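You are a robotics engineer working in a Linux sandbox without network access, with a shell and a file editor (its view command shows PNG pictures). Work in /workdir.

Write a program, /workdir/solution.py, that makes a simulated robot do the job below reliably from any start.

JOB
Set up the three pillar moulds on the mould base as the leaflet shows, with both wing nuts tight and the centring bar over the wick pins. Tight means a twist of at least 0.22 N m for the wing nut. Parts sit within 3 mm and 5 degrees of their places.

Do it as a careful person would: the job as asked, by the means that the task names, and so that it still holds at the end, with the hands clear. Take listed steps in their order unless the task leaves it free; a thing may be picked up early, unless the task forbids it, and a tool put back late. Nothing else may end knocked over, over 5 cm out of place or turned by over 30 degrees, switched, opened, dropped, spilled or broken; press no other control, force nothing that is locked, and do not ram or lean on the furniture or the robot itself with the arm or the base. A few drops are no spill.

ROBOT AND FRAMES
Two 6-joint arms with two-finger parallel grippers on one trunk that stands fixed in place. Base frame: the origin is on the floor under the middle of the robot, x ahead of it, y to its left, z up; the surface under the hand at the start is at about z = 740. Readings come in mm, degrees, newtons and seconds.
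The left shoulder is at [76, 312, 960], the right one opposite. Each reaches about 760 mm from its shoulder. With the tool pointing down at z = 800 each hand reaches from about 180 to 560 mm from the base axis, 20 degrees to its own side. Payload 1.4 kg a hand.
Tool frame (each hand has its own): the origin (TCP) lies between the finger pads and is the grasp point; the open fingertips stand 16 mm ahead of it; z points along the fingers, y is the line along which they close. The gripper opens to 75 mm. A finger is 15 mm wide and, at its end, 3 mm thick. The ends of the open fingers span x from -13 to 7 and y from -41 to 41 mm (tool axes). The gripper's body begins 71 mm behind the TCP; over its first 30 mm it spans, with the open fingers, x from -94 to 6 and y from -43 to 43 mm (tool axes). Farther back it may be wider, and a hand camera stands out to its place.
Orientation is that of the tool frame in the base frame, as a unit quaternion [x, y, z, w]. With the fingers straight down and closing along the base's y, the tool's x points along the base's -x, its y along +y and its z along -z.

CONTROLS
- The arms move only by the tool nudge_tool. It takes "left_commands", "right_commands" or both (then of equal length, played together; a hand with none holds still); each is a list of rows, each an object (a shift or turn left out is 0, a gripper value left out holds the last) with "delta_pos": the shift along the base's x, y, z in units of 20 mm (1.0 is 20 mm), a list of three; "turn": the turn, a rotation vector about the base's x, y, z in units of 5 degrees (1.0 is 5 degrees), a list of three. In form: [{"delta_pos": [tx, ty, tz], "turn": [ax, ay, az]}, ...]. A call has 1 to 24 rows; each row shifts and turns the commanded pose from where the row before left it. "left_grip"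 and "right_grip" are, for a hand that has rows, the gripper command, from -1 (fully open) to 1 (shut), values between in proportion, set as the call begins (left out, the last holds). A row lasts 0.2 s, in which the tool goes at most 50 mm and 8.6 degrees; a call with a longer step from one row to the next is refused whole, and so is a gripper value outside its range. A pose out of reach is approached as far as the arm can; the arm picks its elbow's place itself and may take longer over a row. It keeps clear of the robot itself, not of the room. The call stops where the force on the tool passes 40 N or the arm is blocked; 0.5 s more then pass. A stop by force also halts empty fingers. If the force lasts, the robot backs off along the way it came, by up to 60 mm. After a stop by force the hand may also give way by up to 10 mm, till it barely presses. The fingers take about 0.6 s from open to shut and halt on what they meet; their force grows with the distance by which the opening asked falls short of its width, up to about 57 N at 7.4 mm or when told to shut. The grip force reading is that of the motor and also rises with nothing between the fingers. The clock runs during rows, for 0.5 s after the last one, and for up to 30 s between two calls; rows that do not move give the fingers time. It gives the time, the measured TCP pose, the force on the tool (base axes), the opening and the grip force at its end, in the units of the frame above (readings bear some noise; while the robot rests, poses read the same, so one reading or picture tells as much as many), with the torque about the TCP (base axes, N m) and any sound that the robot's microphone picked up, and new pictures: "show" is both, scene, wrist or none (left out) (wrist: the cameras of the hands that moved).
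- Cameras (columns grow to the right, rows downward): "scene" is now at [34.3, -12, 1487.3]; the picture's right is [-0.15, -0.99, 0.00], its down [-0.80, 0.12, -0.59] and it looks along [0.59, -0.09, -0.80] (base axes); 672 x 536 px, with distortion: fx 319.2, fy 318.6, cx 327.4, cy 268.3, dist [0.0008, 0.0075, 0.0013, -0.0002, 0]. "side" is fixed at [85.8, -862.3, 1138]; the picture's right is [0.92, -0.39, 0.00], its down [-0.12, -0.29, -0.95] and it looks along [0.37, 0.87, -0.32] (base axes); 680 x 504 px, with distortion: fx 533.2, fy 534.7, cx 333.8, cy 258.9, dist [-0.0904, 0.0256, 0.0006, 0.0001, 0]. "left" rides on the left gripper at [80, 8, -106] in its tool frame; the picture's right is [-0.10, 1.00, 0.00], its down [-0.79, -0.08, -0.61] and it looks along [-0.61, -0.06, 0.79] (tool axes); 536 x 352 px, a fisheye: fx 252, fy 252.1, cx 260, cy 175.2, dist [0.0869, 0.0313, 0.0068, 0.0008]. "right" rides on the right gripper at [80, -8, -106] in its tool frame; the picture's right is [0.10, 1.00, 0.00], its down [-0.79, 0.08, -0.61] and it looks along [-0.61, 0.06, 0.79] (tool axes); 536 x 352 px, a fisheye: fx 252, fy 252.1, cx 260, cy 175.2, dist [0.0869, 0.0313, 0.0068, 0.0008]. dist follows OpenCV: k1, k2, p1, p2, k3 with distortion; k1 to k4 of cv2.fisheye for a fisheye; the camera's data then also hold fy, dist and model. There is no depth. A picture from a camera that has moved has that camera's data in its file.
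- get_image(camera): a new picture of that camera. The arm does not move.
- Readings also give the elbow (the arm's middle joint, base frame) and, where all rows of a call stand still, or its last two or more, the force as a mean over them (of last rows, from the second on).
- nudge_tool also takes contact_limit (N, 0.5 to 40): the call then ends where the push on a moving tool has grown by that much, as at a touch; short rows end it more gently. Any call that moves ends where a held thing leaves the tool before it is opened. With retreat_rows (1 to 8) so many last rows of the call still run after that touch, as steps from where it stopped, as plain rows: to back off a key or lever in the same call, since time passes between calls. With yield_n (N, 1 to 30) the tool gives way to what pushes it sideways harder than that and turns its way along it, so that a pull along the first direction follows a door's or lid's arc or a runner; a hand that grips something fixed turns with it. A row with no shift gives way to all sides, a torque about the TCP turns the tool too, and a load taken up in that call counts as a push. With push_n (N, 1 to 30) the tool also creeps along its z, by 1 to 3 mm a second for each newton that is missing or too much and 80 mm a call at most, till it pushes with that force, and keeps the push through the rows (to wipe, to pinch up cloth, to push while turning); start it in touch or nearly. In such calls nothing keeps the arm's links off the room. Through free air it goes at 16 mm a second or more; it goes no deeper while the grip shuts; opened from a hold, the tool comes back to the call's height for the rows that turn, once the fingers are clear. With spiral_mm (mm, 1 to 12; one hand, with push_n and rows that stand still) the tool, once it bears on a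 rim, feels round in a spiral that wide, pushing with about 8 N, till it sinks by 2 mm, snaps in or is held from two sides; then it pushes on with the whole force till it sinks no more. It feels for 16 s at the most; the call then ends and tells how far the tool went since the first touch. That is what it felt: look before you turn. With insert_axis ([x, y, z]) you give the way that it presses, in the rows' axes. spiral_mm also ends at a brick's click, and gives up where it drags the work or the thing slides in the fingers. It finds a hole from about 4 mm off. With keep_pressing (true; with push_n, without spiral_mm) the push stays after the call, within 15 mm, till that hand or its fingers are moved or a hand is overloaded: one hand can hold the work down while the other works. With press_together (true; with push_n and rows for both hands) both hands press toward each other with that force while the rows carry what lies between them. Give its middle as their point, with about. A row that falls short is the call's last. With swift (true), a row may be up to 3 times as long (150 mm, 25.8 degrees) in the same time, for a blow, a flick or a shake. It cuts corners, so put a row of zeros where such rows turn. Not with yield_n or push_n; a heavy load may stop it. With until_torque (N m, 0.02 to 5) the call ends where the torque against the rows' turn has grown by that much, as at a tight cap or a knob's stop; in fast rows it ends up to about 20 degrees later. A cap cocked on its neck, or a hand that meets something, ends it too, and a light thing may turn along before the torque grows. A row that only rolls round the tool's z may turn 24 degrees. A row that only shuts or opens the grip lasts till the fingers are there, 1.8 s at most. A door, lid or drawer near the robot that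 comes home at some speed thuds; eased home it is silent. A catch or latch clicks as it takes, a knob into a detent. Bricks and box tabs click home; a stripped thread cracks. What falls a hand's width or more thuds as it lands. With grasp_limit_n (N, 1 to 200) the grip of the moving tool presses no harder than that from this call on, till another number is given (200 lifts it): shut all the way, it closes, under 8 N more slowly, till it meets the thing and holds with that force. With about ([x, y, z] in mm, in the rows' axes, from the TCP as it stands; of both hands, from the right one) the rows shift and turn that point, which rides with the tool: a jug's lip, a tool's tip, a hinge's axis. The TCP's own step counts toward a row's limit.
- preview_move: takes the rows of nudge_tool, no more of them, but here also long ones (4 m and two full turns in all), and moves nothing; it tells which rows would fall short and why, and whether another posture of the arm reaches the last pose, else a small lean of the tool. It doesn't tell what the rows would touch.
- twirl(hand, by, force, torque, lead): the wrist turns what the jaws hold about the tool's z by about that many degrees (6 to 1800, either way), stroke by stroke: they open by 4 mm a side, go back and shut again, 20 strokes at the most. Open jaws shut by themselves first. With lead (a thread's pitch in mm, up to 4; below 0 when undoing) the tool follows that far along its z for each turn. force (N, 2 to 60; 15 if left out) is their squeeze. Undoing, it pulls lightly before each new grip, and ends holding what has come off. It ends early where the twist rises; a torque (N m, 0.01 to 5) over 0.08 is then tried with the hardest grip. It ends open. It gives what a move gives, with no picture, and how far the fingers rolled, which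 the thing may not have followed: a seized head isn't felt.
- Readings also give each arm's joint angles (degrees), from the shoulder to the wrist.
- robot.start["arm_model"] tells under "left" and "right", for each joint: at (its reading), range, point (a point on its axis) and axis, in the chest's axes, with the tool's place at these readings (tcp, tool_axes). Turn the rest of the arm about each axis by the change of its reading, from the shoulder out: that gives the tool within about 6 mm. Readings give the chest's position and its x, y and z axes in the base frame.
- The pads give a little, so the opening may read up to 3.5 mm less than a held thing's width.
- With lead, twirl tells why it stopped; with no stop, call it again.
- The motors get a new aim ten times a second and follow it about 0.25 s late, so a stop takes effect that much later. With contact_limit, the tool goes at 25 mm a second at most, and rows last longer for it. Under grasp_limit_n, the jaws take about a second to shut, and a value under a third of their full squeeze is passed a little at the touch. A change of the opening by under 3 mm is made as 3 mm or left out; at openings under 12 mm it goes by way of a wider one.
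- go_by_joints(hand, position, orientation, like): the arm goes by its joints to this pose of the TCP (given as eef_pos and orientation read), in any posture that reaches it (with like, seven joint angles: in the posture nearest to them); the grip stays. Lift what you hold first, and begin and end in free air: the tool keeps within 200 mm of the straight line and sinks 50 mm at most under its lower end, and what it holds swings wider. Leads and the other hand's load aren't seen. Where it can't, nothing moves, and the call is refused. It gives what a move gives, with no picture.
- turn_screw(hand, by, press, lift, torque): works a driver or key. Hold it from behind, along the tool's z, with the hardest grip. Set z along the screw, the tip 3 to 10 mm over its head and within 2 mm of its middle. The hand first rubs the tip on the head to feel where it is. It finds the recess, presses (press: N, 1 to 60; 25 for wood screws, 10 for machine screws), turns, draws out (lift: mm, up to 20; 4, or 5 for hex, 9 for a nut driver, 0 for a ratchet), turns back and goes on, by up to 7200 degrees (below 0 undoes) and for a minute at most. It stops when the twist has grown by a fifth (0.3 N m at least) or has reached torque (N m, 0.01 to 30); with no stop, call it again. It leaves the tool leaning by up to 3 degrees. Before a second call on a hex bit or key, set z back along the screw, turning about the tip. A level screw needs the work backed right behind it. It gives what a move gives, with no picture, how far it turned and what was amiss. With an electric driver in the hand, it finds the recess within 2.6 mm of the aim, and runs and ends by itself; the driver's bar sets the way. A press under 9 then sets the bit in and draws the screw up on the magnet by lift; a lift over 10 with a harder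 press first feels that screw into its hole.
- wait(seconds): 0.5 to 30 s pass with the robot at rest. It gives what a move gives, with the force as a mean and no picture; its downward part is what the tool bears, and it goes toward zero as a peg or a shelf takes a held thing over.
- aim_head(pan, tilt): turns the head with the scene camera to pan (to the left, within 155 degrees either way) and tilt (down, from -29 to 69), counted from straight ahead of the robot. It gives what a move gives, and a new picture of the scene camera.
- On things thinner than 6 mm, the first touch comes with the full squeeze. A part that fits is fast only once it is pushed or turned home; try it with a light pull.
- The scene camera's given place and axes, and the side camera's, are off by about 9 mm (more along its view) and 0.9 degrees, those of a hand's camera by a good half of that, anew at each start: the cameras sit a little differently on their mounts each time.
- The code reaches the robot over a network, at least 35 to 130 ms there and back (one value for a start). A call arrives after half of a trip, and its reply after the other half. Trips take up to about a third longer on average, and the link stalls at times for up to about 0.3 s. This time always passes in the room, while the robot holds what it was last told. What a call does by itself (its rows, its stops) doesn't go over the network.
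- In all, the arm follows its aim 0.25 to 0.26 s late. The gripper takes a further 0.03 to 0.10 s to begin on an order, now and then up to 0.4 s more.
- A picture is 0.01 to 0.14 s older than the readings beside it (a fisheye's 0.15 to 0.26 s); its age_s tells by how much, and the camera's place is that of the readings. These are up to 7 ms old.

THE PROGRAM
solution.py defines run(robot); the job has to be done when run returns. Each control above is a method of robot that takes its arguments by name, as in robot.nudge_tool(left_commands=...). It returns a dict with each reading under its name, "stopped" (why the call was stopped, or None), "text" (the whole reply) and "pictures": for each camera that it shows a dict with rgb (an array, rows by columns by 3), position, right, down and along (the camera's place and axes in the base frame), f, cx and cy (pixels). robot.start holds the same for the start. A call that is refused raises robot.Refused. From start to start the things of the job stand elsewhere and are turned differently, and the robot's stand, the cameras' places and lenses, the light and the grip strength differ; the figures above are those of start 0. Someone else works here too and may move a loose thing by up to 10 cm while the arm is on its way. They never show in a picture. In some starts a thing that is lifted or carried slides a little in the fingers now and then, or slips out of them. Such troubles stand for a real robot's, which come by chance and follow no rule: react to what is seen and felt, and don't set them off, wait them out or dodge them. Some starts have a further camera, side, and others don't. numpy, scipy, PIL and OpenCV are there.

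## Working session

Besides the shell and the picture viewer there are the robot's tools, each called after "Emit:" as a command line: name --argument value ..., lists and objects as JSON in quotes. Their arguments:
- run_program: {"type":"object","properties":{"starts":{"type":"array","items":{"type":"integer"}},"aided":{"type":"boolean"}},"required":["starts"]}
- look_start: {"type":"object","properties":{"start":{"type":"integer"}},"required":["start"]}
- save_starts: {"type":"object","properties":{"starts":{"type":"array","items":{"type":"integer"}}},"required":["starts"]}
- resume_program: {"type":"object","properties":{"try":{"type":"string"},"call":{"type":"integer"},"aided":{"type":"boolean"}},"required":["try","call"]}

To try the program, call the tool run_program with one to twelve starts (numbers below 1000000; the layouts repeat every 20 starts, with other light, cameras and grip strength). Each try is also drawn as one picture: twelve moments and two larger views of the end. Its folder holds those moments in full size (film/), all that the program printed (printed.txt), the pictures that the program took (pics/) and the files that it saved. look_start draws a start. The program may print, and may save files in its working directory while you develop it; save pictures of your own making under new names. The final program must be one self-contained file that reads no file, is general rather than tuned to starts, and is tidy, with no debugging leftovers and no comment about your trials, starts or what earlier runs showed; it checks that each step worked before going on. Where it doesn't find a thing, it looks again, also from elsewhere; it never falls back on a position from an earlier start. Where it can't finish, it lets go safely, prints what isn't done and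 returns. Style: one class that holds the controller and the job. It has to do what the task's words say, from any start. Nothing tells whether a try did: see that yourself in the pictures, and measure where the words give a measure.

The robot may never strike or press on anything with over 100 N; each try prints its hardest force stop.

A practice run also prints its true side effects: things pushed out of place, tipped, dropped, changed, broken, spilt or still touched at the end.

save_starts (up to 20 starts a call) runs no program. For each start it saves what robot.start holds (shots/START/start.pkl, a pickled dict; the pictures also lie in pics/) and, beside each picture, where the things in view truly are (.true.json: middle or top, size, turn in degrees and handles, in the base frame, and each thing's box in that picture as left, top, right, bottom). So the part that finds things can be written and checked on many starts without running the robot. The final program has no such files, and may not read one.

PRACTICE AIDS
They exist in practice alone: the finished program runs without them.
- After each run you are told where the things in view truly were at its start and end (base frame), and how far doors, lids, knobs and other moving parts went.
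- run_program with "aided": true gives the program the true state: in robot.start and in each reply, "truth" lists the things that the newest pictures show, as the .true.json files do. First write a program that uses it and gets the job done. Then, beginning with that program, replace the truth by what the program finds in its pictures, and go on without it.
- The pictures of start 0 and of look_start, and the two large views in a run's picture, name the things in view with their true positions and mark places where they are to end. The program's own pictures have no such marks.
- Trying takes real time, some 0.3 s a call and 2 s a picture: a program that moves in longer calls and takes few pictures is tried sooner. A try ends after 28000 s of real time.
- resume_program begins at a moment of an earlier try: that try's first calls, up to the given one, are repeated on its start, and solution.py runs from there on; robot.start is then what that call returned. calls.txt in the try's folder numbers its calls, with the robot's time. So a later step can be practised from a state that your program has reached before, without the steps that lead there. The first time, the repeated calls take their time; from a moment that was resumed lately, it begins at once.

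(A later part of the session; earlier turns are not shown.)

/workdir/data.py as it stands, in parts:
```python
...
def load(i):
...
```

```bash
cd /workdir; dmesg 2>/dev/null | tail -3; cat /sys/fs/cgroup/memory.events 2>/dev/null; export OMP_NUM_THREADS=1; cat > prof.py <<'EOF'
import sys,cProfile,pstats,resource,runpy
sys.argv=sys.argv[1:]; p=cProfile.Profile(); p.enable()
try: runpy.run_path(sys.argv[0],run_name='__main__')
finally:
    p.disable(); s=pstats.Stats(p).stats
    L=sorted(((v[3],v[2],v[0],k[2]) for k,v in s.items() if 'core.py' in k[0] or 'solution.py' in k[0]),reverse=True)[:16]
    print(' | '.join(f'{n} {c:.1f}/{t:.1f}s x{k}' for c,t,k,n in L)); print('peak MB',resource.getrusage(0).ru_maxrss//1024)
EOF
(python prof.py d8.py 0 > o1.txt 2>&1; python prof.py d10.py 0 >> o1.txt 2>&1) & python prof.py dry.py 0 > o2.txt 2>&1; wait; cat o1.txt o2.txt | cut -c1-700
```

```text
0 66 ['sssssbbbbbbbbbb', 'cccccbbbbbbbbbb'] rev 2.47 [-0.3  0.5  0. ] [-0.5  0.4  0. ] [0.1 0.4 0.1] leaf [5. 4.] tray [ 236. -225.]
calibrate 65.5/0.0s x1 | adjust 37.1/0.0s x40 | misses 36.5/1.4s x11044 | sight 27.2/0.0s x60 | carried 17.7/0.1s x16476 | slide 17.4/2.6s x269 | gap 15.9/0.7s x194531 | pixel 13.4/0.0s x17718 | turn_of 13.1/3.4s x194531 | gravity 12.0/0.6s x16476 | links 11.5/1.5s x33012 | fit 10.7/0.3s x369 | lens 10.6/8.5s x26841 | best 10.0/0.0s x100 | spin 10.0/2.0s x199226 | <genexpr> 10.0/0.0s x440
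peak MB 1152
0 33 0.82/2516 0.86/570 0.83/417 0.85/474 leaf [ 7. -1.] 0 tray [0. 0. 0.] se e3 **se e4 t2/22 y0** se e4 tu e3 tu e4 tu e2 pl e2 nu e2 nu e2 ba e3
search 35.3/0.0s x10 | survey 32.6/0.0s x1 | candidate 17.3/0.0s x145 | <genexpr> 15.3/0.0s x234 | matches 12.0/0.0s x21 | fit 11.6/0.4s x189 | <genexpr> 10.9/0.0s x1520 | outline 7.7/0.2s x8464 | edges_seen 6.7/1.3s x8464 | pixel 6.4/0.1s x52199 | slide 6.3/0.8s x160 | lens 5.0/4.0s x53789 | find_bench 4.1/0.0s x1 | chart 3.3/0.3s x13 | match 2.7/0.2s x4317 | distance 2.6/0.6s x3615
peak MB 495
The moulds are set up.
0 44 590 929 -1 sel:l2.9 sem:r2.1 ses:l3.7 pil:l7.2 pim:l8.3 pis:l9.4 tul:l2.5 tum:l9.0 tus:l10.9* tus:r2.1 plc:r4.7 nuw:r10.3* nuw:r1.6 nuw:r14.8* nuw:r9.9* nuw:r1.7 bac:r3.6
run 44.4/0.0s x1 | assemble 44.2/0.0s x1 | persist 44.2/0.0s x15 | persist 44.2/0.0s x15 | wrapped 44.2/0.0s x19 | install 43.5/0.0s x17 | clearance 21.2/0.2s x2117 | choices 20.8/0.0s x37 | <genexpr> 20.8/0.0s x111 | options 20.8/0.1s x74 | least_gap 19.1/0.7s x3065 | plan 18.9/0.0s x17 | plan 18.9/0.0s x17 | distance 17.9/4.8s x94390 | <genexpr> 15.9/0.0s x2787 | seat 9.2/0.0s x13
peak MB 212
```

```bash
cd /workdir; awk '/MARK wing nut call 1076/{f=1} f' runs/032_start13/log.txt | grep '^>>' | cut -c1-200 | head -70
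```

```text
>> TIPS [ 1.  -1.5] [ 1.5 -0.5] [-4.5  3. ] [([292.0, -124.0, 808.0], 4), ([326.0, -75.0, 808.0], 0), ([357.0, -24.0, 808.0], 1)]
>> TIPS [ 1. -2.] [ 1.5 -0.5] [-3. -1.] [([293.0, -126.0, 808.0], 2), ([326.0, -75.0, 808.0], 0), ([357.0, -24.0, 808.0], 1)]
>> TIPS [ 0.  -2.5] [ 0.5 -1.5] [-5.  -2.5] [([292.0, -126.0, 808.0], 3), ([326.0, -75.0, 808.0], 0), ([357.0, -24.0, 808.0], 0)]
>> TIPS [-1.  0.] [-1.5 -0.5] [ 3.5 -1.5] [([292.0, -126.0, 808.0], 3), ([326.0, -75.0, 808.0], 0), ([358.0, -24.0, 808.0], 0)]
>> INSPECT centring bar ([307.0, -489.0, 751.0], 27, 7) ([310.0, -487.0, 751.0], 27.0, 7)
>> PLAN centring bar right cost 4.9 final True grasp 2 [ 306.9 -488.7  744.9] [324.2 -77.3 848.6] tilts 19 15 0
>> hover [ 0.   0.5 40.4  0.1 -0.1 -0.1] [-0.2, -0.9, 0.5]
>> HOLD [-0.3  0.3 -1.1 -0.3  0.1 -0.7] ([323.0, -79.0, 898.0], 59, 1) ([327.0, -74.0, 896.0], 59.0, 0)
>> hover [-0.2  0.  32.4 -0.   0.3 -0.2] [0.2, 0.8, -1.0]
>> HOLD [-0.1  0.2 -1.4 -0.3  0.2 -0.7] ([324.0, -77.0, 886.0], 58, 1) ([327.0, -72.0, 884.0], 58.0, 1)
>> hover [ 0.  -0.4 31.6  0.1 -0.3 -0.1] [0.9, -0.1, 0.7]
>> lower [ 1.9  3.5 12.7  1.  -0.7  0.2] [-1.8, 0.2, 15.2]
>> press [ 0.4  3.7 14.4  0.  -0.9  0.3] [0.8, 0.0, 0.5]
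>> PUSH False [ 1.3  3.5 14.5  0.3 -1.1  0. ] [0.8, 0.0, 0.5]
>>   is ([328.0, -70.0, 862.0], 58.0, 12)
>> hover [ 0.3 -0.5 34.3 -0.2 -0.   0.2] [-0.6, 0.6, 0.8]
>> HOLD [-0.1  0.2 -1.4 -0.3  0.2 -0.7] ([324.0, -77.0, 889.0], 58, 1) ([327.0, -73.0, 882.0], 58.0, 13)
>> hover [ 1.5  0.6 31.3  0.2 -0.4 -0.2] [-1.2, -0.7, -1.1]
>> lower [ 2.7  1.7 12.8  0.7 -0.8 -0.4] [-2.7, -0.7, 15.2]
>> press [-0.   1.1 14.4  0.3  0.3 -0.3] [1.1, 1.5, 0.6]
>> PUSH False [ 0.2  1.1 14.3  0.5  0.2 -0.3] [1.1, 1.5, 0.6]
>>   is ([327.0, -72.0, 863.0], 58.0, 12)
>> hover [-0.4 -0.9 34.9 -0.3 -0.3  0.1] [-0.4, 0.5, 0.2]
>> HOLD [-0.1  0.2 -1.4 -0.3  0.2 -0.7] ([323.0, -78.0, 890.0], 58, 1) ([326.0, -74.0, 883.0], 58.0, 14)
>> hover [-0.3 -0.7 31.6  0.3 -0.  -0.1] [0.6, 0.4, -0.3]
>> lower [ 1.7  1.7 13.1  0.6 -0.8 -0. ] [-1.0, -1.5, 15.8]
>> press [ 0.3 -0.8 14.1  0.1  0.3  0. ] [0.1, 0.3, 0.7]
>> PUSH False [ 0.7 -0.5 14.   0.4  0.1  0.1] [0.1, 0.3, 0.7]
>>   is ([329.0, -74.0, 863.0], 58.0, 12)
>> hover [ 0.1 -0.3 32.7 -0.2 -0.  -0. ] [-0.3, 0.4, 0.5]
>> HOLD [-0.1  0.2 -1.4 -0.3  0.2 -0.7] ([324.0, -78.0, 887.0], 58, 1) ([327.0, -74.0, 882.0], 58.0, 12)
>> hover [-1.1  0.3 31.4 -0.1  0.3  0.1] [-0.9, -0.7, 0.0]
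>> lower [0.4 0.1 2.3 0.1 0.1 0.2] [1.2, 0.4, 14.5]
>> press [ 1.2  1.1  4.2 -0.3 -0.5  0.3] [-1.0, -0.3, 0.8]
>> PUSH True [ 1.7  1.4  4.2 -0.1 -0.9  0.1] [-1.0, -0.3, 0.8]
>>   is ([330.0, -69.0, 867.0], 58.0, 12)
>> SEAT centring bar True ([324.0, -77.0, 855.0], 58, 0) ([331.0, -68.0, 866.0], 58.0, 11)
```

View /workdir/runs/032_start13/film.png

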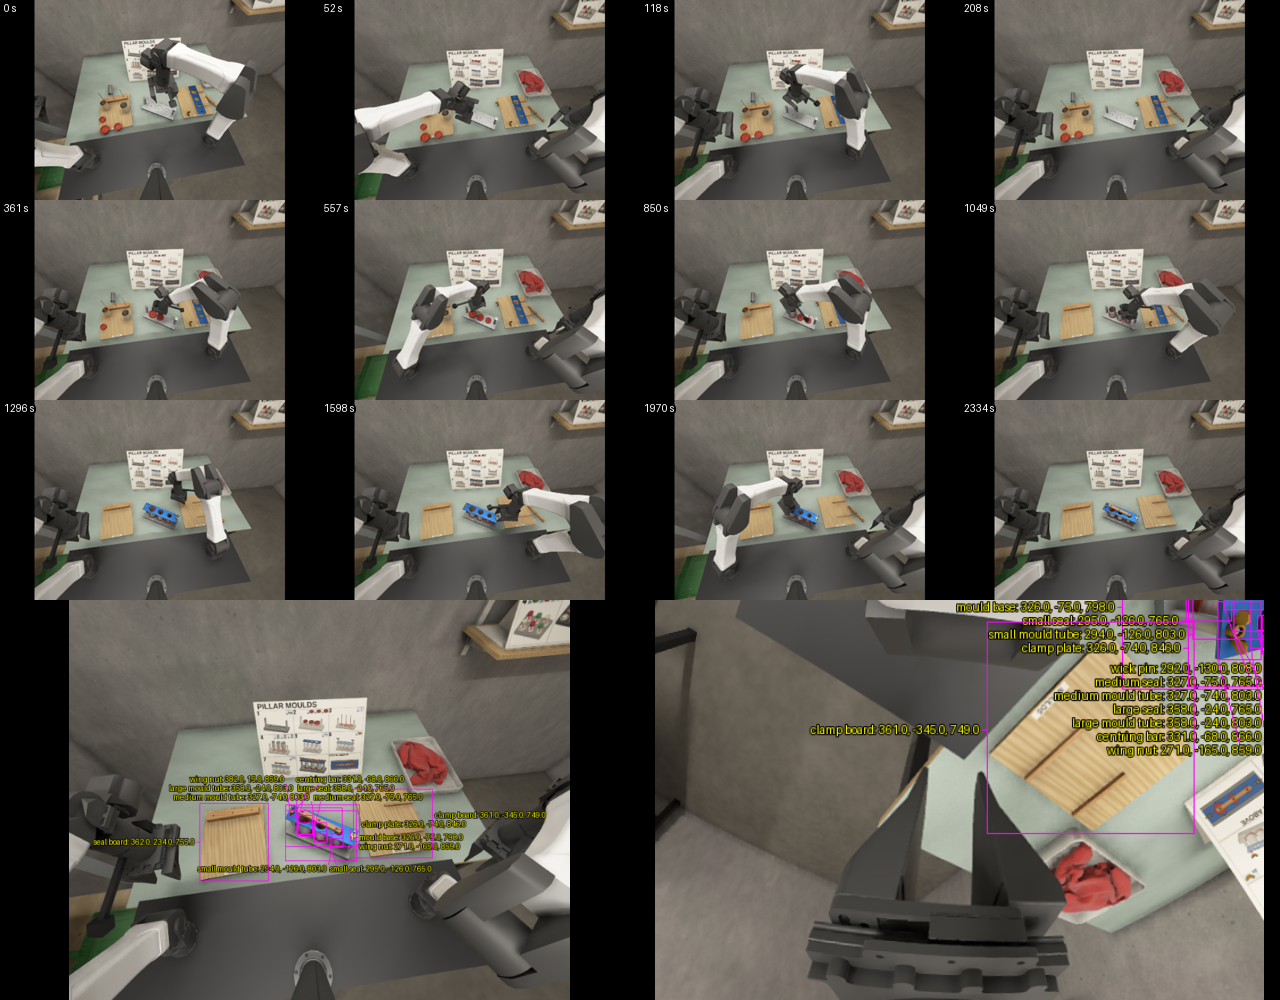

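```bash
cd /workdir; cat > pins.py <<'EOF'
import sys,pickle,re,numpy as np
for run in sys.argv[1:]:
    S=pickle.load(open(f'runs/{run}/snaps.pkl','rb')); marks=[(int(m[2]),m[1]) for m in re.finditer(r'MARK (.*) call (\d+)',open(f'runs/{run}/log.txt').read())]
    last=None; print(run); out=[]
    for s in S:
        T=s['truth'] or []; b=[t for t in T if t['name']=='mould base']
        if not b: continue
        b=b[0]; a=np.radians(b['yaw']); row=[]
        for x,n in ((60,'large'),(0,'medium'),(-60,'small')):
            c=np.array(b['centre'][:2])+x*np.array([np.cos(a),np.sin(a)])
            p=[t for t in T if t['name']=='wick pin' and np.linalg.norm(t['centre'][:2]-c)<8 and t['centre'][2]<815]
            row.append(p and (p[0]['tilt'],*(p[0]['centre'][:2]-c).round().astype(int).tolist()))
        if all(row[:1]) and (last is None or any(r and (not l or r[0]!=l[0]) for r,l in zip(row,last))):
            last=[r or l for r,l in zip(row,last or row)]; st=next((m[1] for m in marks if m[0]>=s['n']),'end')
            out.append(f"{s['n']} {st.split()[0][0]}{st.split()[-1][:3]} "+' '.join('%d(%d,%d)'%r if r else '-' for r in row))
    print(' | '.join(out))
EOF
python pins.py 032_start13 032_start3 032_start4 032_start8
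```

```text
032_start13
267 lpin 1(1,-1) - - | 312 mpin 1(1,-1) 2(1,-2) - | 352 spin 1(1,-1) 2(1,-2) 0(0,0) | 355 spin 1(1,-1) 2(1,-2) 2(-1,1) | 438 ltub 2(2,0) 2(1,-2) 2(-1,1) | 454 ltub 1(0,0) 2(1,-2) 3(-1,1) | 508 mtub 1(0,0) 0(0,0) 3(-1,1) | 570 stub 1(0,0) 0(0,0) 4(-3,2) | 1099 cbar 0(0,0) 0(0,0) 4(-3,2) | 1113 cbar 1(0,0) 0(0,0) 2(-2,0) | 1130 cbar 0(0,0) 0(0,0) 3(-2,2) | 1225 cbar 2(2,2) 3(1,2) 3(-3,-1) | 1230 cbar 0(0,0) 2(-1,2) 3(-3,-1) | 1242 cbar 1(1,1) 1(1,1) 3(-3,-1) | 1278 cbar 6(4,4) 4(2,3) 6(-4,-4) | 1281 cbar 3(1,3) 4(3,4) 5(-3,-4)
032_start3
273 lpin 1(-1,-1) - - | 276 lpin 4(-3,0) - - | 317 mpin 4(-3,0) 3(-1,2) - | 357 spin 4(-3,0) 3(-1,2) 3(0,3) | 360 spin 4(-3,0) 3(-1,2) 4(0,4) | 461 mtub 4(-3,0) 1(-1,0) 4(0,4) | 656 wnut 3(-3,0) 1(-1,0) 3(-2,1) | 804 eend 4(-3,1) 1(-1,0) 3(-2,0)
032_start4
306 lpin 0(-1,1) - - | 342 mpin 0(-1,1) 0(0,1) - | 384 spin 0(-1,1) 0(0,0) 1(0,1) | 421 ltub 1(-1,1) 0(0,0) 1(0,2) | 522 stub 1(-1,1) 0(0,0) 2(-1,2) | 525 stub 1(-1,1) 0(0,0) 0(0,0)
032_start8
275 lpin 1(0,-1) - - | 318 mpin 1(0,-1) 1(0,-1) - | 363 spin 1(0,-1) 1(0,-1) 0(0,0) | 436 mtub 1(0,-1) 0(-1,-1) 0(0,0)
```

```bash
cd /workdir; awk '/MARK small seal/{f=1} /MARK small wick/{f=0} f' runs/032_start13/log.txt | grep '^>>' | grep -v "INSPECT\|HOLD" | cut -c1-150; awk '/MARK wing nut call 1076/{f=1} f' runs/032_start13/log.txt | grep -v "fit#" | sed -n 4,32p | cut -c1-150
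```

```text
>> PLAN large wick pin left cost 6.1 final True grasp 0 [456.1 166.  750.9] [355.7 -26.2 745.8] tilts 6 6 0
>> hover [-0.7  1.  34.6  0.2  0.1  0.2] [0.6, 0.2, -0.3]
>> hover [-0.6 -0.1 21.4  0.   0.  -0.1] [-0.2, -1.2, 0.5]
>> hover [-0.1 -0.3 20.9  0.1  0.  -0.1] [0.1, -0.6, 0.2]
>> lower [-0.   0.9  2.7  0.1 -0.2 -0. ] [1.2, -1.8, 7.2]
>> press [ 0.2  1.2  3.2  0.  -0.1  0.1] [-1.1, 2.0, 0.3]
>> PUSH True [-0.   1.1  3.4  0.   0.   0.1] [-1.1, 2.0, 0.3]
>>   is ([358.0, -25.0, 808.0], -116.0, 1)
>> SEAT large wick pin True ([356.0, -26.0, 809.0], -76, 0) ([358.0, -25.0, 808.0], -116.0, 1)
>> PLAN medium wick pin left cost 6.0 final True grasp 0 [452.2 235.7 751. ] [324.2 -77.3 745.8] tilts 5 6 0
>> hover [ 0.6 -1.6 36.3 -0.4 -0.1 -0.4] [0.9, -2.0, 0.3]
>> hover [ 1.4 -0.9 22.2 -0.2 -0.   0.1] [1.0, -0.6, 0.0]
>> hover [-1.   1.4 17.4  0.2  0.2 -0.2] [1.3, -2.1, -0.1]
>> lower [ 0.  -0.  -0.8 -0.3 -0.2  0. ] [0.9, -1.1, 7.1]
>> press [ 0.3  0.6  0.4  0.1 -0.   0.1] [0.7, -0.6, 1.1]
>> PUSH True [0.1 0.4 0.4 0.2 0.2 0. ] [0.7, -0.6, 1.1]
>>   is ([327.0, -77.0, 808.0], -116.0, 2)
>> SEAT medium wick pin True ([324.0, -77.0, 809.0], -76, 0) ([327.0, -77.0, 808.0], -116.0, 2)
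>> PLAN small wick pin left cost 6.5 final True grasp 0 [449.8 306.  751. ] [ 292.7 -128.3  745.8] tilts 5 6 0
>> hover [ 0.5 -1.  36.2 -0.3 -0.2  0.1] [-1.7, 2.1, -0.6]
>> hover [ 1.3 -0.9 23.1 -0.4  0.  -0.3] [-0.5, 0.0, 0.6]
>> hover [-0.2 -0.4 20.1  0.2 -0.1 -0.2] [-0.8, 2.5, 0.2]
>> lower [ 0.2 -0.  -0.5 -0.3 -0.1  0.2] [-1.1, 1.0, 4.8]
>> press [-0.2 -0.3  0.2 -0.2  0.   0.1] [0.9, -2.3, 2.0]
>> PUSH True [ 0.1 -0.2  0.1 -0.3  0.   0.2] [0.9, -2.3, 2.0]
>>   is ([295.0, -126.0, 808.0], -121.0, 0)
>> SEAT small wick pin True ([293.0, -128.0, 809.0], -46, 0) ([294.0, -125.0, 808.0], -121.0, 2)
1080 2017.1 nudge r n15  [280.3 -35.4 956.6] F[ 0.  -1.5 -0.9] o48.8 
>> TIPS [ 1.  -1.5] [ 1.5 -0.5] [-4.5  3. ] [([292.0, -124.0, 808.0], 4), ([326.0, -75.0, 808.0], 0), ([357.0, -24.0, 808.0], 1)]
1082 2019.1 nudge r n1 {'right_grip': 0.4666666666666667, 'grasp_limit_n': 200} [280.3 -35.8 956.5] F[-0.5 -1.1  0.1] o19.8 
1083 2022.8 nudge r n15  [349.  -30.  901.1] F[-1.5 -0.7  0.3] o19.8 
1085 2024.3 nudge r n3  [350.1 -27.4 895.7] F[-0.6 -1.3 -0.7] o19.8 
1086 2025.7 nudge r n4  [354.3 -22.6 884.2] F[ 0.4 -0.5 -0.2] o19.8 
1087 2027.2 nudge r n4  [352.4 -21.2 873.9] F[-0.7 -1.2 -0.7] o19.8 
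1088 2028.4 nudge r n3  [354.1 -21.2 874. ] F[ 1.  -0.2  0.7] o19.8 
1089 2029.7 nudge r n3  [354.5 -21.7 874.3] F[ 0.2 -0.1 -0.4] o19.8 
1090 2032.0 nudge r n1 {'right_grip': 1.0, 'grasp_limit_n': 10} [355.  -21.4 875.2] F[-0.6 -0.1 -1.3] o3.0 
1091 2033.2 nudge r n3  [353.6 -19.9 875.3] F[ 0.  -1.   0.6] o3.0 
1092 2034.5 nudge r n3  [353.4 -19.8 875.2] F[ 1.2  1.  -0.5] o3.0 
1093 2035.7 nudge r n3  [353.2 -19.8 875.2] F[ 0.  -0.8 -0.4] o3.0 
1094 2037.0 nudge r n3  [353.  -19.6 875.2] F[ 1.5 -1.1  0. ] o3.0 
1095 2038.0 nudge r n1 {'right_grip': 0.6266666666666667, 'grasp_limit_n': 200} [349.3 -21.1 874.9] F[ 1.  -0.5 -0.1] o13.9 
1096 2039.7 nudge r n5  [346.4 -25.7 898.4] F[-0.5  0.7  0. ] o13.9 
1097 2041.3 nudge r n1 {'right_grip': 0.4666666666666667, 'grasp_limit_n': 200} [346.6 -25.  900.3] F[0.3 1.2 0.4] o20.1 
1098 2043.2 nudge r n6  [ 286.2 -115.4  900.8] F[1.3 1.7 0.6] o20.1 
1100 2044.7 nudge r n3  [ 283.6 -122.1  897. ] F[0.6 1.1 0.3] o20.1 
1101 2046.2 nudge r n4  [ 284.3 -122.9  882.5] F[-0.2  1.   0.5] o20.1 
1102 2047.4 nudge r n3  [ 284.8 -122.4  873.7] F[-0.4 -0.3  0.8] o20.1 
1103 2048.7 nudge r n3  [ 284.9 -121.9  873.7] F[-1.1 -0.8 -0.9] o20.1 
1104 2049.9 nudge r n3  [ 285.9 -120.5  874.8] F[-0.1 -1.2 -0.9] o20.1 
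1105 2052.3 nudge r n1 {'right_grip': 1.0, 'grasp_limit_n': 10} [ 285.6 -119.9  875.3] F[-0.6 -0.9  0.5] o3.0 
1106 2053.5 nudge r n3  [ 289.7 -123.6  875.3] F[-1.9 -0.4  0.1] o3.0 
1107 2054.8 nudge r n3  [ 289.7 -123.1  875.3] F[0.1 1.2 0.8] o3.0 
1108 2056.1 nudge r n3  [ 289.6 -122.9  875.5] F[-0.4  1.4  0.3] o3.0 
1109 2057.3 nudge r n3  [ 289.4 -122.7  875.4] F[-0.8  0.1  1.1] o3.0 
1110 2058.3 nudge r n1 {'right_grip': 0.6266666666666667, 'grasp_limit_n': 200} [ 291.7 -125.2  875.7] F[0.6 0.5 0.8] o14.2 
```

```bash
cd /workdir; ls; wc -l src/*.py; cat mk.py all.py
```

```text
003_start18.pkl
003_start5.pkl
D.pkl
G.pkl
H.pkl
N.pkl
all.py
build.py
cam.py
core.py
d1.py
d10.py
d2.py
d3.py
d4.py
d5.py
d6.py
d7.py
d8.py
d9.py
data.py
dev.py
devtail.py
dry.py
ed.py
fake.py
fv.py
layouts.txt
lib0.py
mk.py
mont.py
nutfit.pkl
o1.txt
o2.txt
old_vis.py
pics
pins.py
prof.py
pv.py
runs
s1.py
s10.py
s11.py
s12.py
s2.py
s3.py
s4.py
s5.py
s6.py
s7.py
s8.py
s9.py
shots
solution.py
src
src_old1
src_old2
src_old3
start0
t1.py
t10.py
t11.py
t12.py
t13.py
t14.py
t15.py
t16.py
t17.py
t18.py
t19.py
t2.py
t20.py
t21.py
t22.py
t23.py
t24.py
t25.py
t26.py
t27.py
t28.py
t29.py
t3.py
t30.py
t31.py
t4.py
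t5.py
t6.py
t7.py
t8.py
t9.py
t_list.py
t_list2.py
t_plan.py
tmp
v
x1.py
x2.py
x3.py
  344 src/ctl.py
  192 src/find.py
  400 src/job.py
  150 src/kin.py
   49 src/seek.py
  149 src/shapes.py
  321 src/vis.py
 1605 total
# mk.py [script.py [run call]]
import sys,base64
def body(f):
    t=open(f).read(); return (t.split('#--\n',1)[1] if '#--\n' in t else t).strip('\n')
main='\n\n\n'.join(body('src/'+f+'.py') for f in ('vis','kin','shapes','seek','ctl'))+'\n\n'+body('src/find.py')+'\n\n'+body('src/job.py')+'\n'
open('core.py','w').write(main)
if len(sys.argv)>1:
    st='STATES = {}'
    if len(sys.argv)>2:
        b=lambda f:base64.b64encode(open(f'runs/{sys.argv[2]}/{f}.pkl','rb').read()).decode()
        st=f"STATES = dict(state='{b('state'+sys.argv[3])}', start='{b('start')}')"
    main+='\n\n'+st+'\n'+body('devtail.py')+'\n'+body(sys.argv[1])+'\n'
open('solution.py','w').write(main)
def script(m):
    m.run()
```

```bash
cd /workdir; cat src/vis.py
```

```text
from functools import lru_cache
from types import SimpleNamespace as Bag

import cv2
import numpy as np
from scipy.optimize import least_squares
from scipy.spatial import ConvexHull
from scipy.spatial.transform import Rotation

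X, Y, Z = np.eye(3)
BRASSY = .56
CHANNELS = {None: [1, 1, 1, 0, 0, 0], 'red': np.eye(6)[3], 'blue': np.eye(6)[4], 'brass': np.eye(6)[5]}


def unit(v):
    v = np.asarray(v, float)
    return v / (np.linalg.norm(v, axis=-1, keepdims=True) + 1e-12)


def turn(v):
    """Rotation matrix of a rotation vector in degrees."""
    return cv2.Rodrigues(np.radians(np.asarray(v, float)))[0]


def turn_of(R):
    return Rotation.from_matrix(R).as_rotvec(degrees=True)


def frame(p=(0, 0, 0), R=None):
    T = np.eye(4)
    T[:3, 3] = p
    if R is not None:
        T[:3, :3] = R
    return T


def inv(T):
    return frame(-T[:3, 3] @ T[:3, :3], T[:3, :3].T)


def put(T, P):
    return np.asarray(P, float) @ T[:3, :3].T + T[:3, 3]


def moved(T, d):
    """T shifted by d[:3] and turned by d[3:] about its own origin, in outer axes."""
    return frame(T[:3, 3] + d[:3], turn(d[3:]) @ T[:3, :3])


def gap(A, B):
    """The d with moved(B, d) == A."""
    return np.r_[A[:3, 3] - B[:3, 3], turn_of(A[:3, :3] @ B[:3, :3].T)]


def spin(axis, degrees):
    """Rotation matrices about one axis for an array of angles."""
    K = np.cross(np.eye(3), axis)
    a = np.radians(degrees)[..., None, None]
    return np.eye(3) + np.sin(a) * K + (1 - np.cos(a)) * (K @ K)


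def angle(axis, a, b):
    """The angle from a to b about the axis, in degrees."""
    return np.degrees(np.arctan2(np.cross(a, b) @ axis, (a * b).sum(-1) - (a @ axis) * (b @ axis)))


def wrap(degrees, period=360):
    return (degrees + period / 2) % period - period / 2


def frames(p, R):
    """An array of poses from arrays of places and axes."""
    T = np.zeros(np.broadcast_shapes(np.shape(p)[:-1], np.shape(R)[:-2]) + (4, 4))
    T[..., :3, :3], T[..., :3, 3], T[..., 3, 3] = R, p, 1
    return T


def spread(*axes):
    """All combinations of the given values, one flat array for each axis."""
    return [a.ravel() for a in np.meshgrid(*(np.asarray(a, float) for a in axes), indexing='ij')]


def solid(points, sign=1, style='step', pitch=3.0, tint=None):
    """A convex body (sign 1) or cavity (sign -1) with sample points along its edges."""
    points = np.asarray(points, float)
    hull = ConvexHull(points)
    normals = hull.equations[:, :3]
    rows = []
    for i, face in enumerate(hull.simplices):
        for k, j in enumerate(hull.neighbors[i]):
            if j > i and normals[i] @ normals[j] < .99999:
                a, b = points[np.delete(face, k)]
                length = np.linalg.norm(b - a)
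                n = max(1, round(length / pitch))
                rows += [np.r_[a + (b - a) * (s + .5) / n, (b - a) / length, normals[i], normals[j], length / n]
                         for s in range(n)]
    return Bag(sign=sign, style=style, tint=tint, planes=np.unique(hull.equations.round(5), axis=0), edges=np.array(rows),
               points=points[hull.vertices], centre=points.mean(0),
               reach=np.linalg.norm(points - points.mean(0), axis=1).max())


def ring(r, z, x=0., n=None):
    a = np.linspace(0, 2 * np.pi, n or (48 if r > 12 else 24 if r > 3 else 16), endpoint=False)
    r = r / np.cos(a[1] / 2) ** .7
    return np.c_[x + r * np.cos(a), r * np.sin(a), z + 0 * a]


def rod(r, z0, z1, x=0., r1=None, **more):
    low = ring(r, z0, x)
    return solid(np.r_[low, ring(r1 or r, z1, x, len(low))], **more)


def box(xs, ys, zs, **more):
    return solid([(x, y, z) for x in xs for y in ys for z in zs], **more)


def depth_in(solids, P, D, start=.15, end=None):
    """How much material the rays P + t D pass for t from start to end."""
    total = np.zeros(len(P))
    end = np.full(len(P), 1e4) if end is None else end
    for s in solids:
        w = s.centre - P
        near = np.flatnonzero((w * w).sum(1) - (w * D).sum(1) ** 2 < s.reach ** 2)
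        if len(near):
            rate = D[near] @ s.planes[:, :3].T
            t = -(P[near] @ s.planes[:, :3].T + s.planes[:, 3]) / np.where(abs(rate) < 1e-9, 1e-9, rate)
            t0 = np.maximum(np.where(rate <= -1e-9, t, -1e9).max(1), start)
            t1 = np.minimum(np.where(rate > -1e-9, t, 1e9).min(1), end[near])
            total[near] += s.sign * np.maximum(t1 - t0, 0)
    return total


def make_view(pic, white=1.):
    """A picture with its camera, its colours divided by the camera's cast, and a map of each tint."""
    rgb = pic['rgb']
    axes = Rotation.from_matrix(np.array([pic['right'], pic['down'], pic['along']], float).T).as_matrix()
    v = Bag(rgb=rgb, T=frame(pic['position'], axes), f=np.array([pic['f'], pic.get('fy', pic['f'])]),
            c=np.array([pic['cx'], pic['cy']]), k=np.array(pic.get('dist', np.zeros(5)), float),
            fish=pic.get('model') == 'fisheye', size=np.array(rgb.shape[1::-1]))
    smooth = cv2.GaussianBlur((rgb / white).astype(np.float32), (0, 0), .6)
    r, g, b = np.moveaxis(smooth, 2, 0)
    level = np.percentile(g, 80)
    v.dark = (smooth.max(2) < .55 * level) & (np.ptp(smooth, axis=2) < .12 * level)
    v.lab = np.dstack([(r + g + b) / 3, 1.6 * (r - g), 1.1 * ((r + g) / 2 - b)]) * np.float32(180 / level)
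    total = r + g + b + .15 * level
    v.tints = {'red': (r - g) / total / .33, 'blue': (b - r) / total / .3, 'brass': (np.minimum(r, g) - b) / total / .24}
    glare = np.clip((rgb[..., 1].astype(np.float32) - 218) / 55, 0, 1)
    _, patches = cv2.connectedComponents((v.tints['brass'] + glare > BRASSY).astype(np.uint8))
    share = np.bincount(patches.ravel(), (v.tints['brass'] > BRASSY).ravel()) / np.maximum(np.bincount(patches.ravel()), 1)
    v.tints['brass'] += glare * (share > .1)[patches]
    v.channels = np.dstack([v.lab, *(np.minimum(t, 1.1) * 120 for t in v.tints.values())])
    v.tints['wood'] = np.minimum((r - b) / total / .1, 3 - 4 * v.tints['red'])
    v.tints['grey'] = np.minimum(1.3 - (2 * g - r - b) / total / .03, 2 - abs(r - b) / total / .04)
    v.tints['gold'] = (v.tints['brass'] - .5) / .2
    v.tints['shade'] = 2 - g / level / .4
    v.free = np.ones(rgb.shape[:2], np.uint8)
    return v


def lens(v, C):
    """Pixels of points given in the camera's frame."""
    k = v.k
    if v.fish:
        r = np.hypot(C[..., 0], C[..., 1]) + 1e-9
        t = np.minimum(np.arctan2(r, C[..., 2]), 1.6)
        m = t * np.polyval([k[3], k[2], k[1], k[0], 1], t * t) / r
        return C[..., :2] * m[..., None] * v.f + v.c
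    x, y = np.moveaxis(np.clip(C[..., :2] / np.maximum(C[..., 2:], 1), -2, 2), -1, 0)
    rr = x * x + y * y
    m = np.polyval([k[4], k[1], k[0], 1], rr)
    return np.stack([x * m + 2 * k[2] * x * y + k[3] * (rr + 2 * x * x),
                     y * m + 2 * k[3] * x * y + k[2] * (rr + 2 * y * y)], -1) * v.f + v.c


def pixel(v, P):
    return lens(v, put(inv(v.T), P))


def ray(v, uv):
    uv = np.asarray(uv, float)
    w = (uv - v.c) / v.f
    for _ in range(40):
        r = np.linalg.norm(w, axis=-1, keepdims=True) + 1e-9
        C = np.concatenate([w * np.sin(r) / r, np.cos(r)] if v.fish else [w, r * 0 + 1], -1)
        w = w + .5 * (uv - lens(v, C * 100)) / v.f
    return unit(C) @ v.T[:3, :3].T


def at_height(v, uv, z):
    d = ray(v, uv)
    return v.T[:3, 3] + d * ((z - v.T[2, 3]) / np.minimum(d[..., 2], -.05))[..., None]


def sample(image, uv):
    flat = uv.reshape(-1, 2).astype(np.float32)
    flat = np.r_[flat, np.zeros((-len(flat) % 512, 2), np.float32)].reshape(-1, 512, 2)
    out = cv2.remap(image, flat, None, cv2.INTER_LINEAR, borderMode=cv2.BORDER_REPLICATE)
    return out.reshape((-1,) + image.shape[2:])[:uv.size // 2].reshape(uv.shape[:-1] + image.shape[2:])


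def edges_seen(v, shape, T, bodies):
    """The edge points of a shape at T that the view should show; of a tinted shape only its silhouette."""
    eye = put(inv(T), v.T[:3, 3])
    rows = []
    for s in shape:
        if s.style:
            e = s.edges
            d = eye - e[:, :3]
            limb = (d * e[:, 6:9]).sum(1) * (d * e[:, 9:12]).sum(1) < 0
            sharp = (e[:, 6:9] * e[:, 9:12]).sum(1) < .8
            keep = sharp & ~limb if s.tint and s.sign < 0 else limb if s.tint or s.style == 'limb' else sharp | (limb & (s.sign > 0))
            if s.style in ('line', 'top'):
                keep = e[:, 2] > s.points[:, 2].max() - .01
            e = e[keep]
            rows.append(np.c_[put(T, e[:, :3]), e[:, 3:6] @ T[:3, :3].T, e[:, 12], np.tile([s.style == 'line', *CHANNELS[s.tint]], (len(e), 1))])
    e = np.concatenate(rows)
    uv = pixel(v, e[:, :3])
    ok = ((uv > 3) & (uv < v.size - 4)).all(1)
    ok[ok] = v.free[tuple(uv[ok, ::-1].round().astype(int).T)] > 0
    for body, at in bodies:
        Q = put(inv(at), e[ok, :3])
        D = put(inv(at), v.T[:3, 3]) - Q
        start = -300 if body is shape and shape[0].tint else .15
        ok[ok] = depth_in(body, Q, unit(D), start, np.linalg.norm(D, axis=1)) < .3
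    return e[ok]


def outline(v, shape, T, others=(), mates=()):
    """What the view should show of a shape at T and of the mates that are fixed to it, with the others in the way."""
    bodies = [(shape, T), *((mate, T @ at) for mate, at in mates)]
    e = np.concatenate([edges_seen(v, *body, [*bodies, *others]) for body in bodies])
    uv = pixel(v, e[:, :3])
    along = pixel(v, e[:, :3] + .1 * e[:, 3:6]) - uv
    return Bag(P=put(inv(T), e[:, :3]), uv=uv, normal=unit(along[:, ::-1] * [1, -1]), line=e[:, 7] > 0, channels=e[:, 8:],
               span=np.minimum(np.linalg.norm(along, axis=1) * 10 * e[:, 6], 6))


def profiles(v, o, reach):
    """Edge strength across each outline point, every half pixel."""
    s = np.arange(-2 * reach - 3, 2 * reach + 3.1) / 2
    along = o.normal[:, ::-1] * [1, -1]
    uv = o.uv[:, None, None] + o.normal[:, None, None] * s[:, None, None] + along[:, None, None] * np.c_[[-1, 0, 1]]
    I = sample(v.channels, uv).mean(2) * o.channels[:, None]
    step = np.linalg.norm(I[:, 4:-2] - I[:, 2:-4], axis=2)
    dip = np.maximum(np.minimum(I[:, 6:, 0], I[:, :-6, 0]) - I[:, 3:-3, 0], 0)
    dip = np.where(dip > 0, (I[:, 6:, 0] + I[:, :-6, 0]) / 2 - I[:, 3:-3, 0], 0)
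    return s[3:-3], np.where(o.line[:, None], dip, step)


def match(v, o, reach):
    """The nearest clear edge across each outline point: its offset in pixels and its weight."""
    s, g = profiles(v, o, reach)
    mid, before, after = g[:, 1:-1], g[:, :-2], g[:, 2:]
    worth = (mid >= before) * (mid > after) * mid / (mid + 12) * np.exp(-(s[1:-1] / reach) ** 2)
    i = np.arange(len(g)), worth.argmax(1)
    offset = s[1:-1][i[1]] + .25 * (after[i] - before[i]) / np.maximum(2 * mid[i] - before[i] - after[i], 1e-3)
    weight = (worth[i] > 0) * mid[i] ** 2 / (mid[i] ** 2 + 36)
    return np.clip(offset, -reach, reach), weight


def fit(views, shape, T, doubt, others=(), reaches=(5, 3, 2, 2), prior=None, slack=.01, mates=()):
    """Move the shape till its edges lie on those in the views.

    doubt is how far (mm, degrees) the prior may be off; each view may be shifted by about slack mm."""
    prior = T if prior is None else prior
    n = 6 + 2 * len(views)
    stiff = np.diag([0] * 6 + [(np.linalg.norm(v.T[:3, 3] - T[:3, 3]) / v.f[0] / slack) ** 2 for v in views for _ in 'uv'])
    stiff[:6, :6] = np.diag(1 / np.array(doubt, float) ** 2) if np.ndim(doubt) == 1 else np.linalg.inv(doubt)
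    shifts = np.zeros((len(views), 2))
    for reach in reaches:
        rows, misses, weights, spans = [], [], [], []
        for i, v in enumerate(views):
            o = outline(v, shape, T, others, mates)
            if len(o.P) > 5:
                A = np.zeros((len(o.P), n))
                A[:, :6] = np.transpose([((pixel(v, put(moved(T, d), o.P)) - o.uv) * o.normal).sum(1) * 20
                                         for d in np.eye(6) / 20])
                A[:, 6 + 2 * i:8 + 2 * i] = o.normal
                o.uv = o.uv + shifts[i]
                offset, weight = match(v, o, reach)
                rows, misses, weights, spans = rows + [A], misses + [-offset], weights + [weight], spans + [o.span]
        if not rows:
            return Bag(T=T, score=0., seen=0., info=stiff[:6, :6])
        A, r, weight, span = map(np.concatenate, (rows, misses, weights, spans))
        d = np.zeros(n)
        for soft in (reach / 2, reach / 3, reach / 4, reach / 5):
            w = .5 * weight * span / (1 + ((r + A @ d) / soft) ** 2)
            info = A.T @ (A * w[:, None]) + stiff
            d = -np.linalg.solve(info, A.T @ (w * r) + stiff @ np.r_[gap(T, prior), shifts.ravel()])
        T, shifts = moved(T, d[:6]), shifts + d[6:].reshape(-1, 2)
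    return Bag(T=T, score=(weight * span) @ np.exp(-(r + A @ d) ** 2) / span.sum(), seen=span.sum(),
               info=np.linalg.inv(np.linalg.inv(info)[:6, :6]))


def grain(image):
    """Edge direction as a doubled-angle vector that saturates with contrast."""
    gx, gy = (cv2.Sobel(image, -1, *d).reshape(image.shape[:2] + (-1,)) / 8 for d in ((1, 0), (0, 1)))
    return np.dstack([(gx * gx - gy * gy).sum(2), 2 * (gx * gy).sum(2)]) / ((gx * gx + gy * gy).sum(2) + 30)[..., None]


def slide(views, shape, T, reach, others=(), mates=(), turns=(0,), level=False):
    """Try shifts within reach pixels, across the line of sight or on the level; gives the pose that the views bear out best."""
    outlines = [outline(v, shape, T, others, mates) for v in views]
    P = np.concatenate([o.P for o in outlines])
    if len(P) < 6:
        return T
    middle, last = put(T, P).mean(0), views[-1]
    axis = Z if level else unit(middle - last.T[:3, 3])
    across = unit(np.cross(axis, X if level else last.T[:3, 1]))
    a, b, spins = spread(*[np.arange(-reach, reach + .1, 1.5)] * 2, turns)
    R = spin(axis, spins)
    shifts = (np.outer(a, across) + np.outer(b, np.cross(axis, across))) * np.linalg.norm(middle - last.T[:3, 3]) / last.f[0]
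    poses, votes = frames(middle + shifts - R @ middle, R) @ T, 0
    for v, o in zip(views, outlines):
        if len(o.P):
            if not hasattr(v, 'grain'):
                v.grain = cv2.GaussianBlur(grain(v.lab) * v.free[..., None], (0, 0), 1.2)
            doubled = np.c_[o.normal[:, 0] ** 2 - o.normal[:, 1] ** 2, 2 * o.normal.prod(1)] * o.span[:, None]
            uv = pixel(v, o.P @ poses[:, :3, :3].swapaxes(1, 2) + poses[:, None, :3, 3])
            votes = votes + np.einsum('snk,nk->s', sample(v.grain, uv), doubled)
    return poses[np.argmax(votes * (1 - .15 * (a * a + b * b) / reach ** 2))]
```

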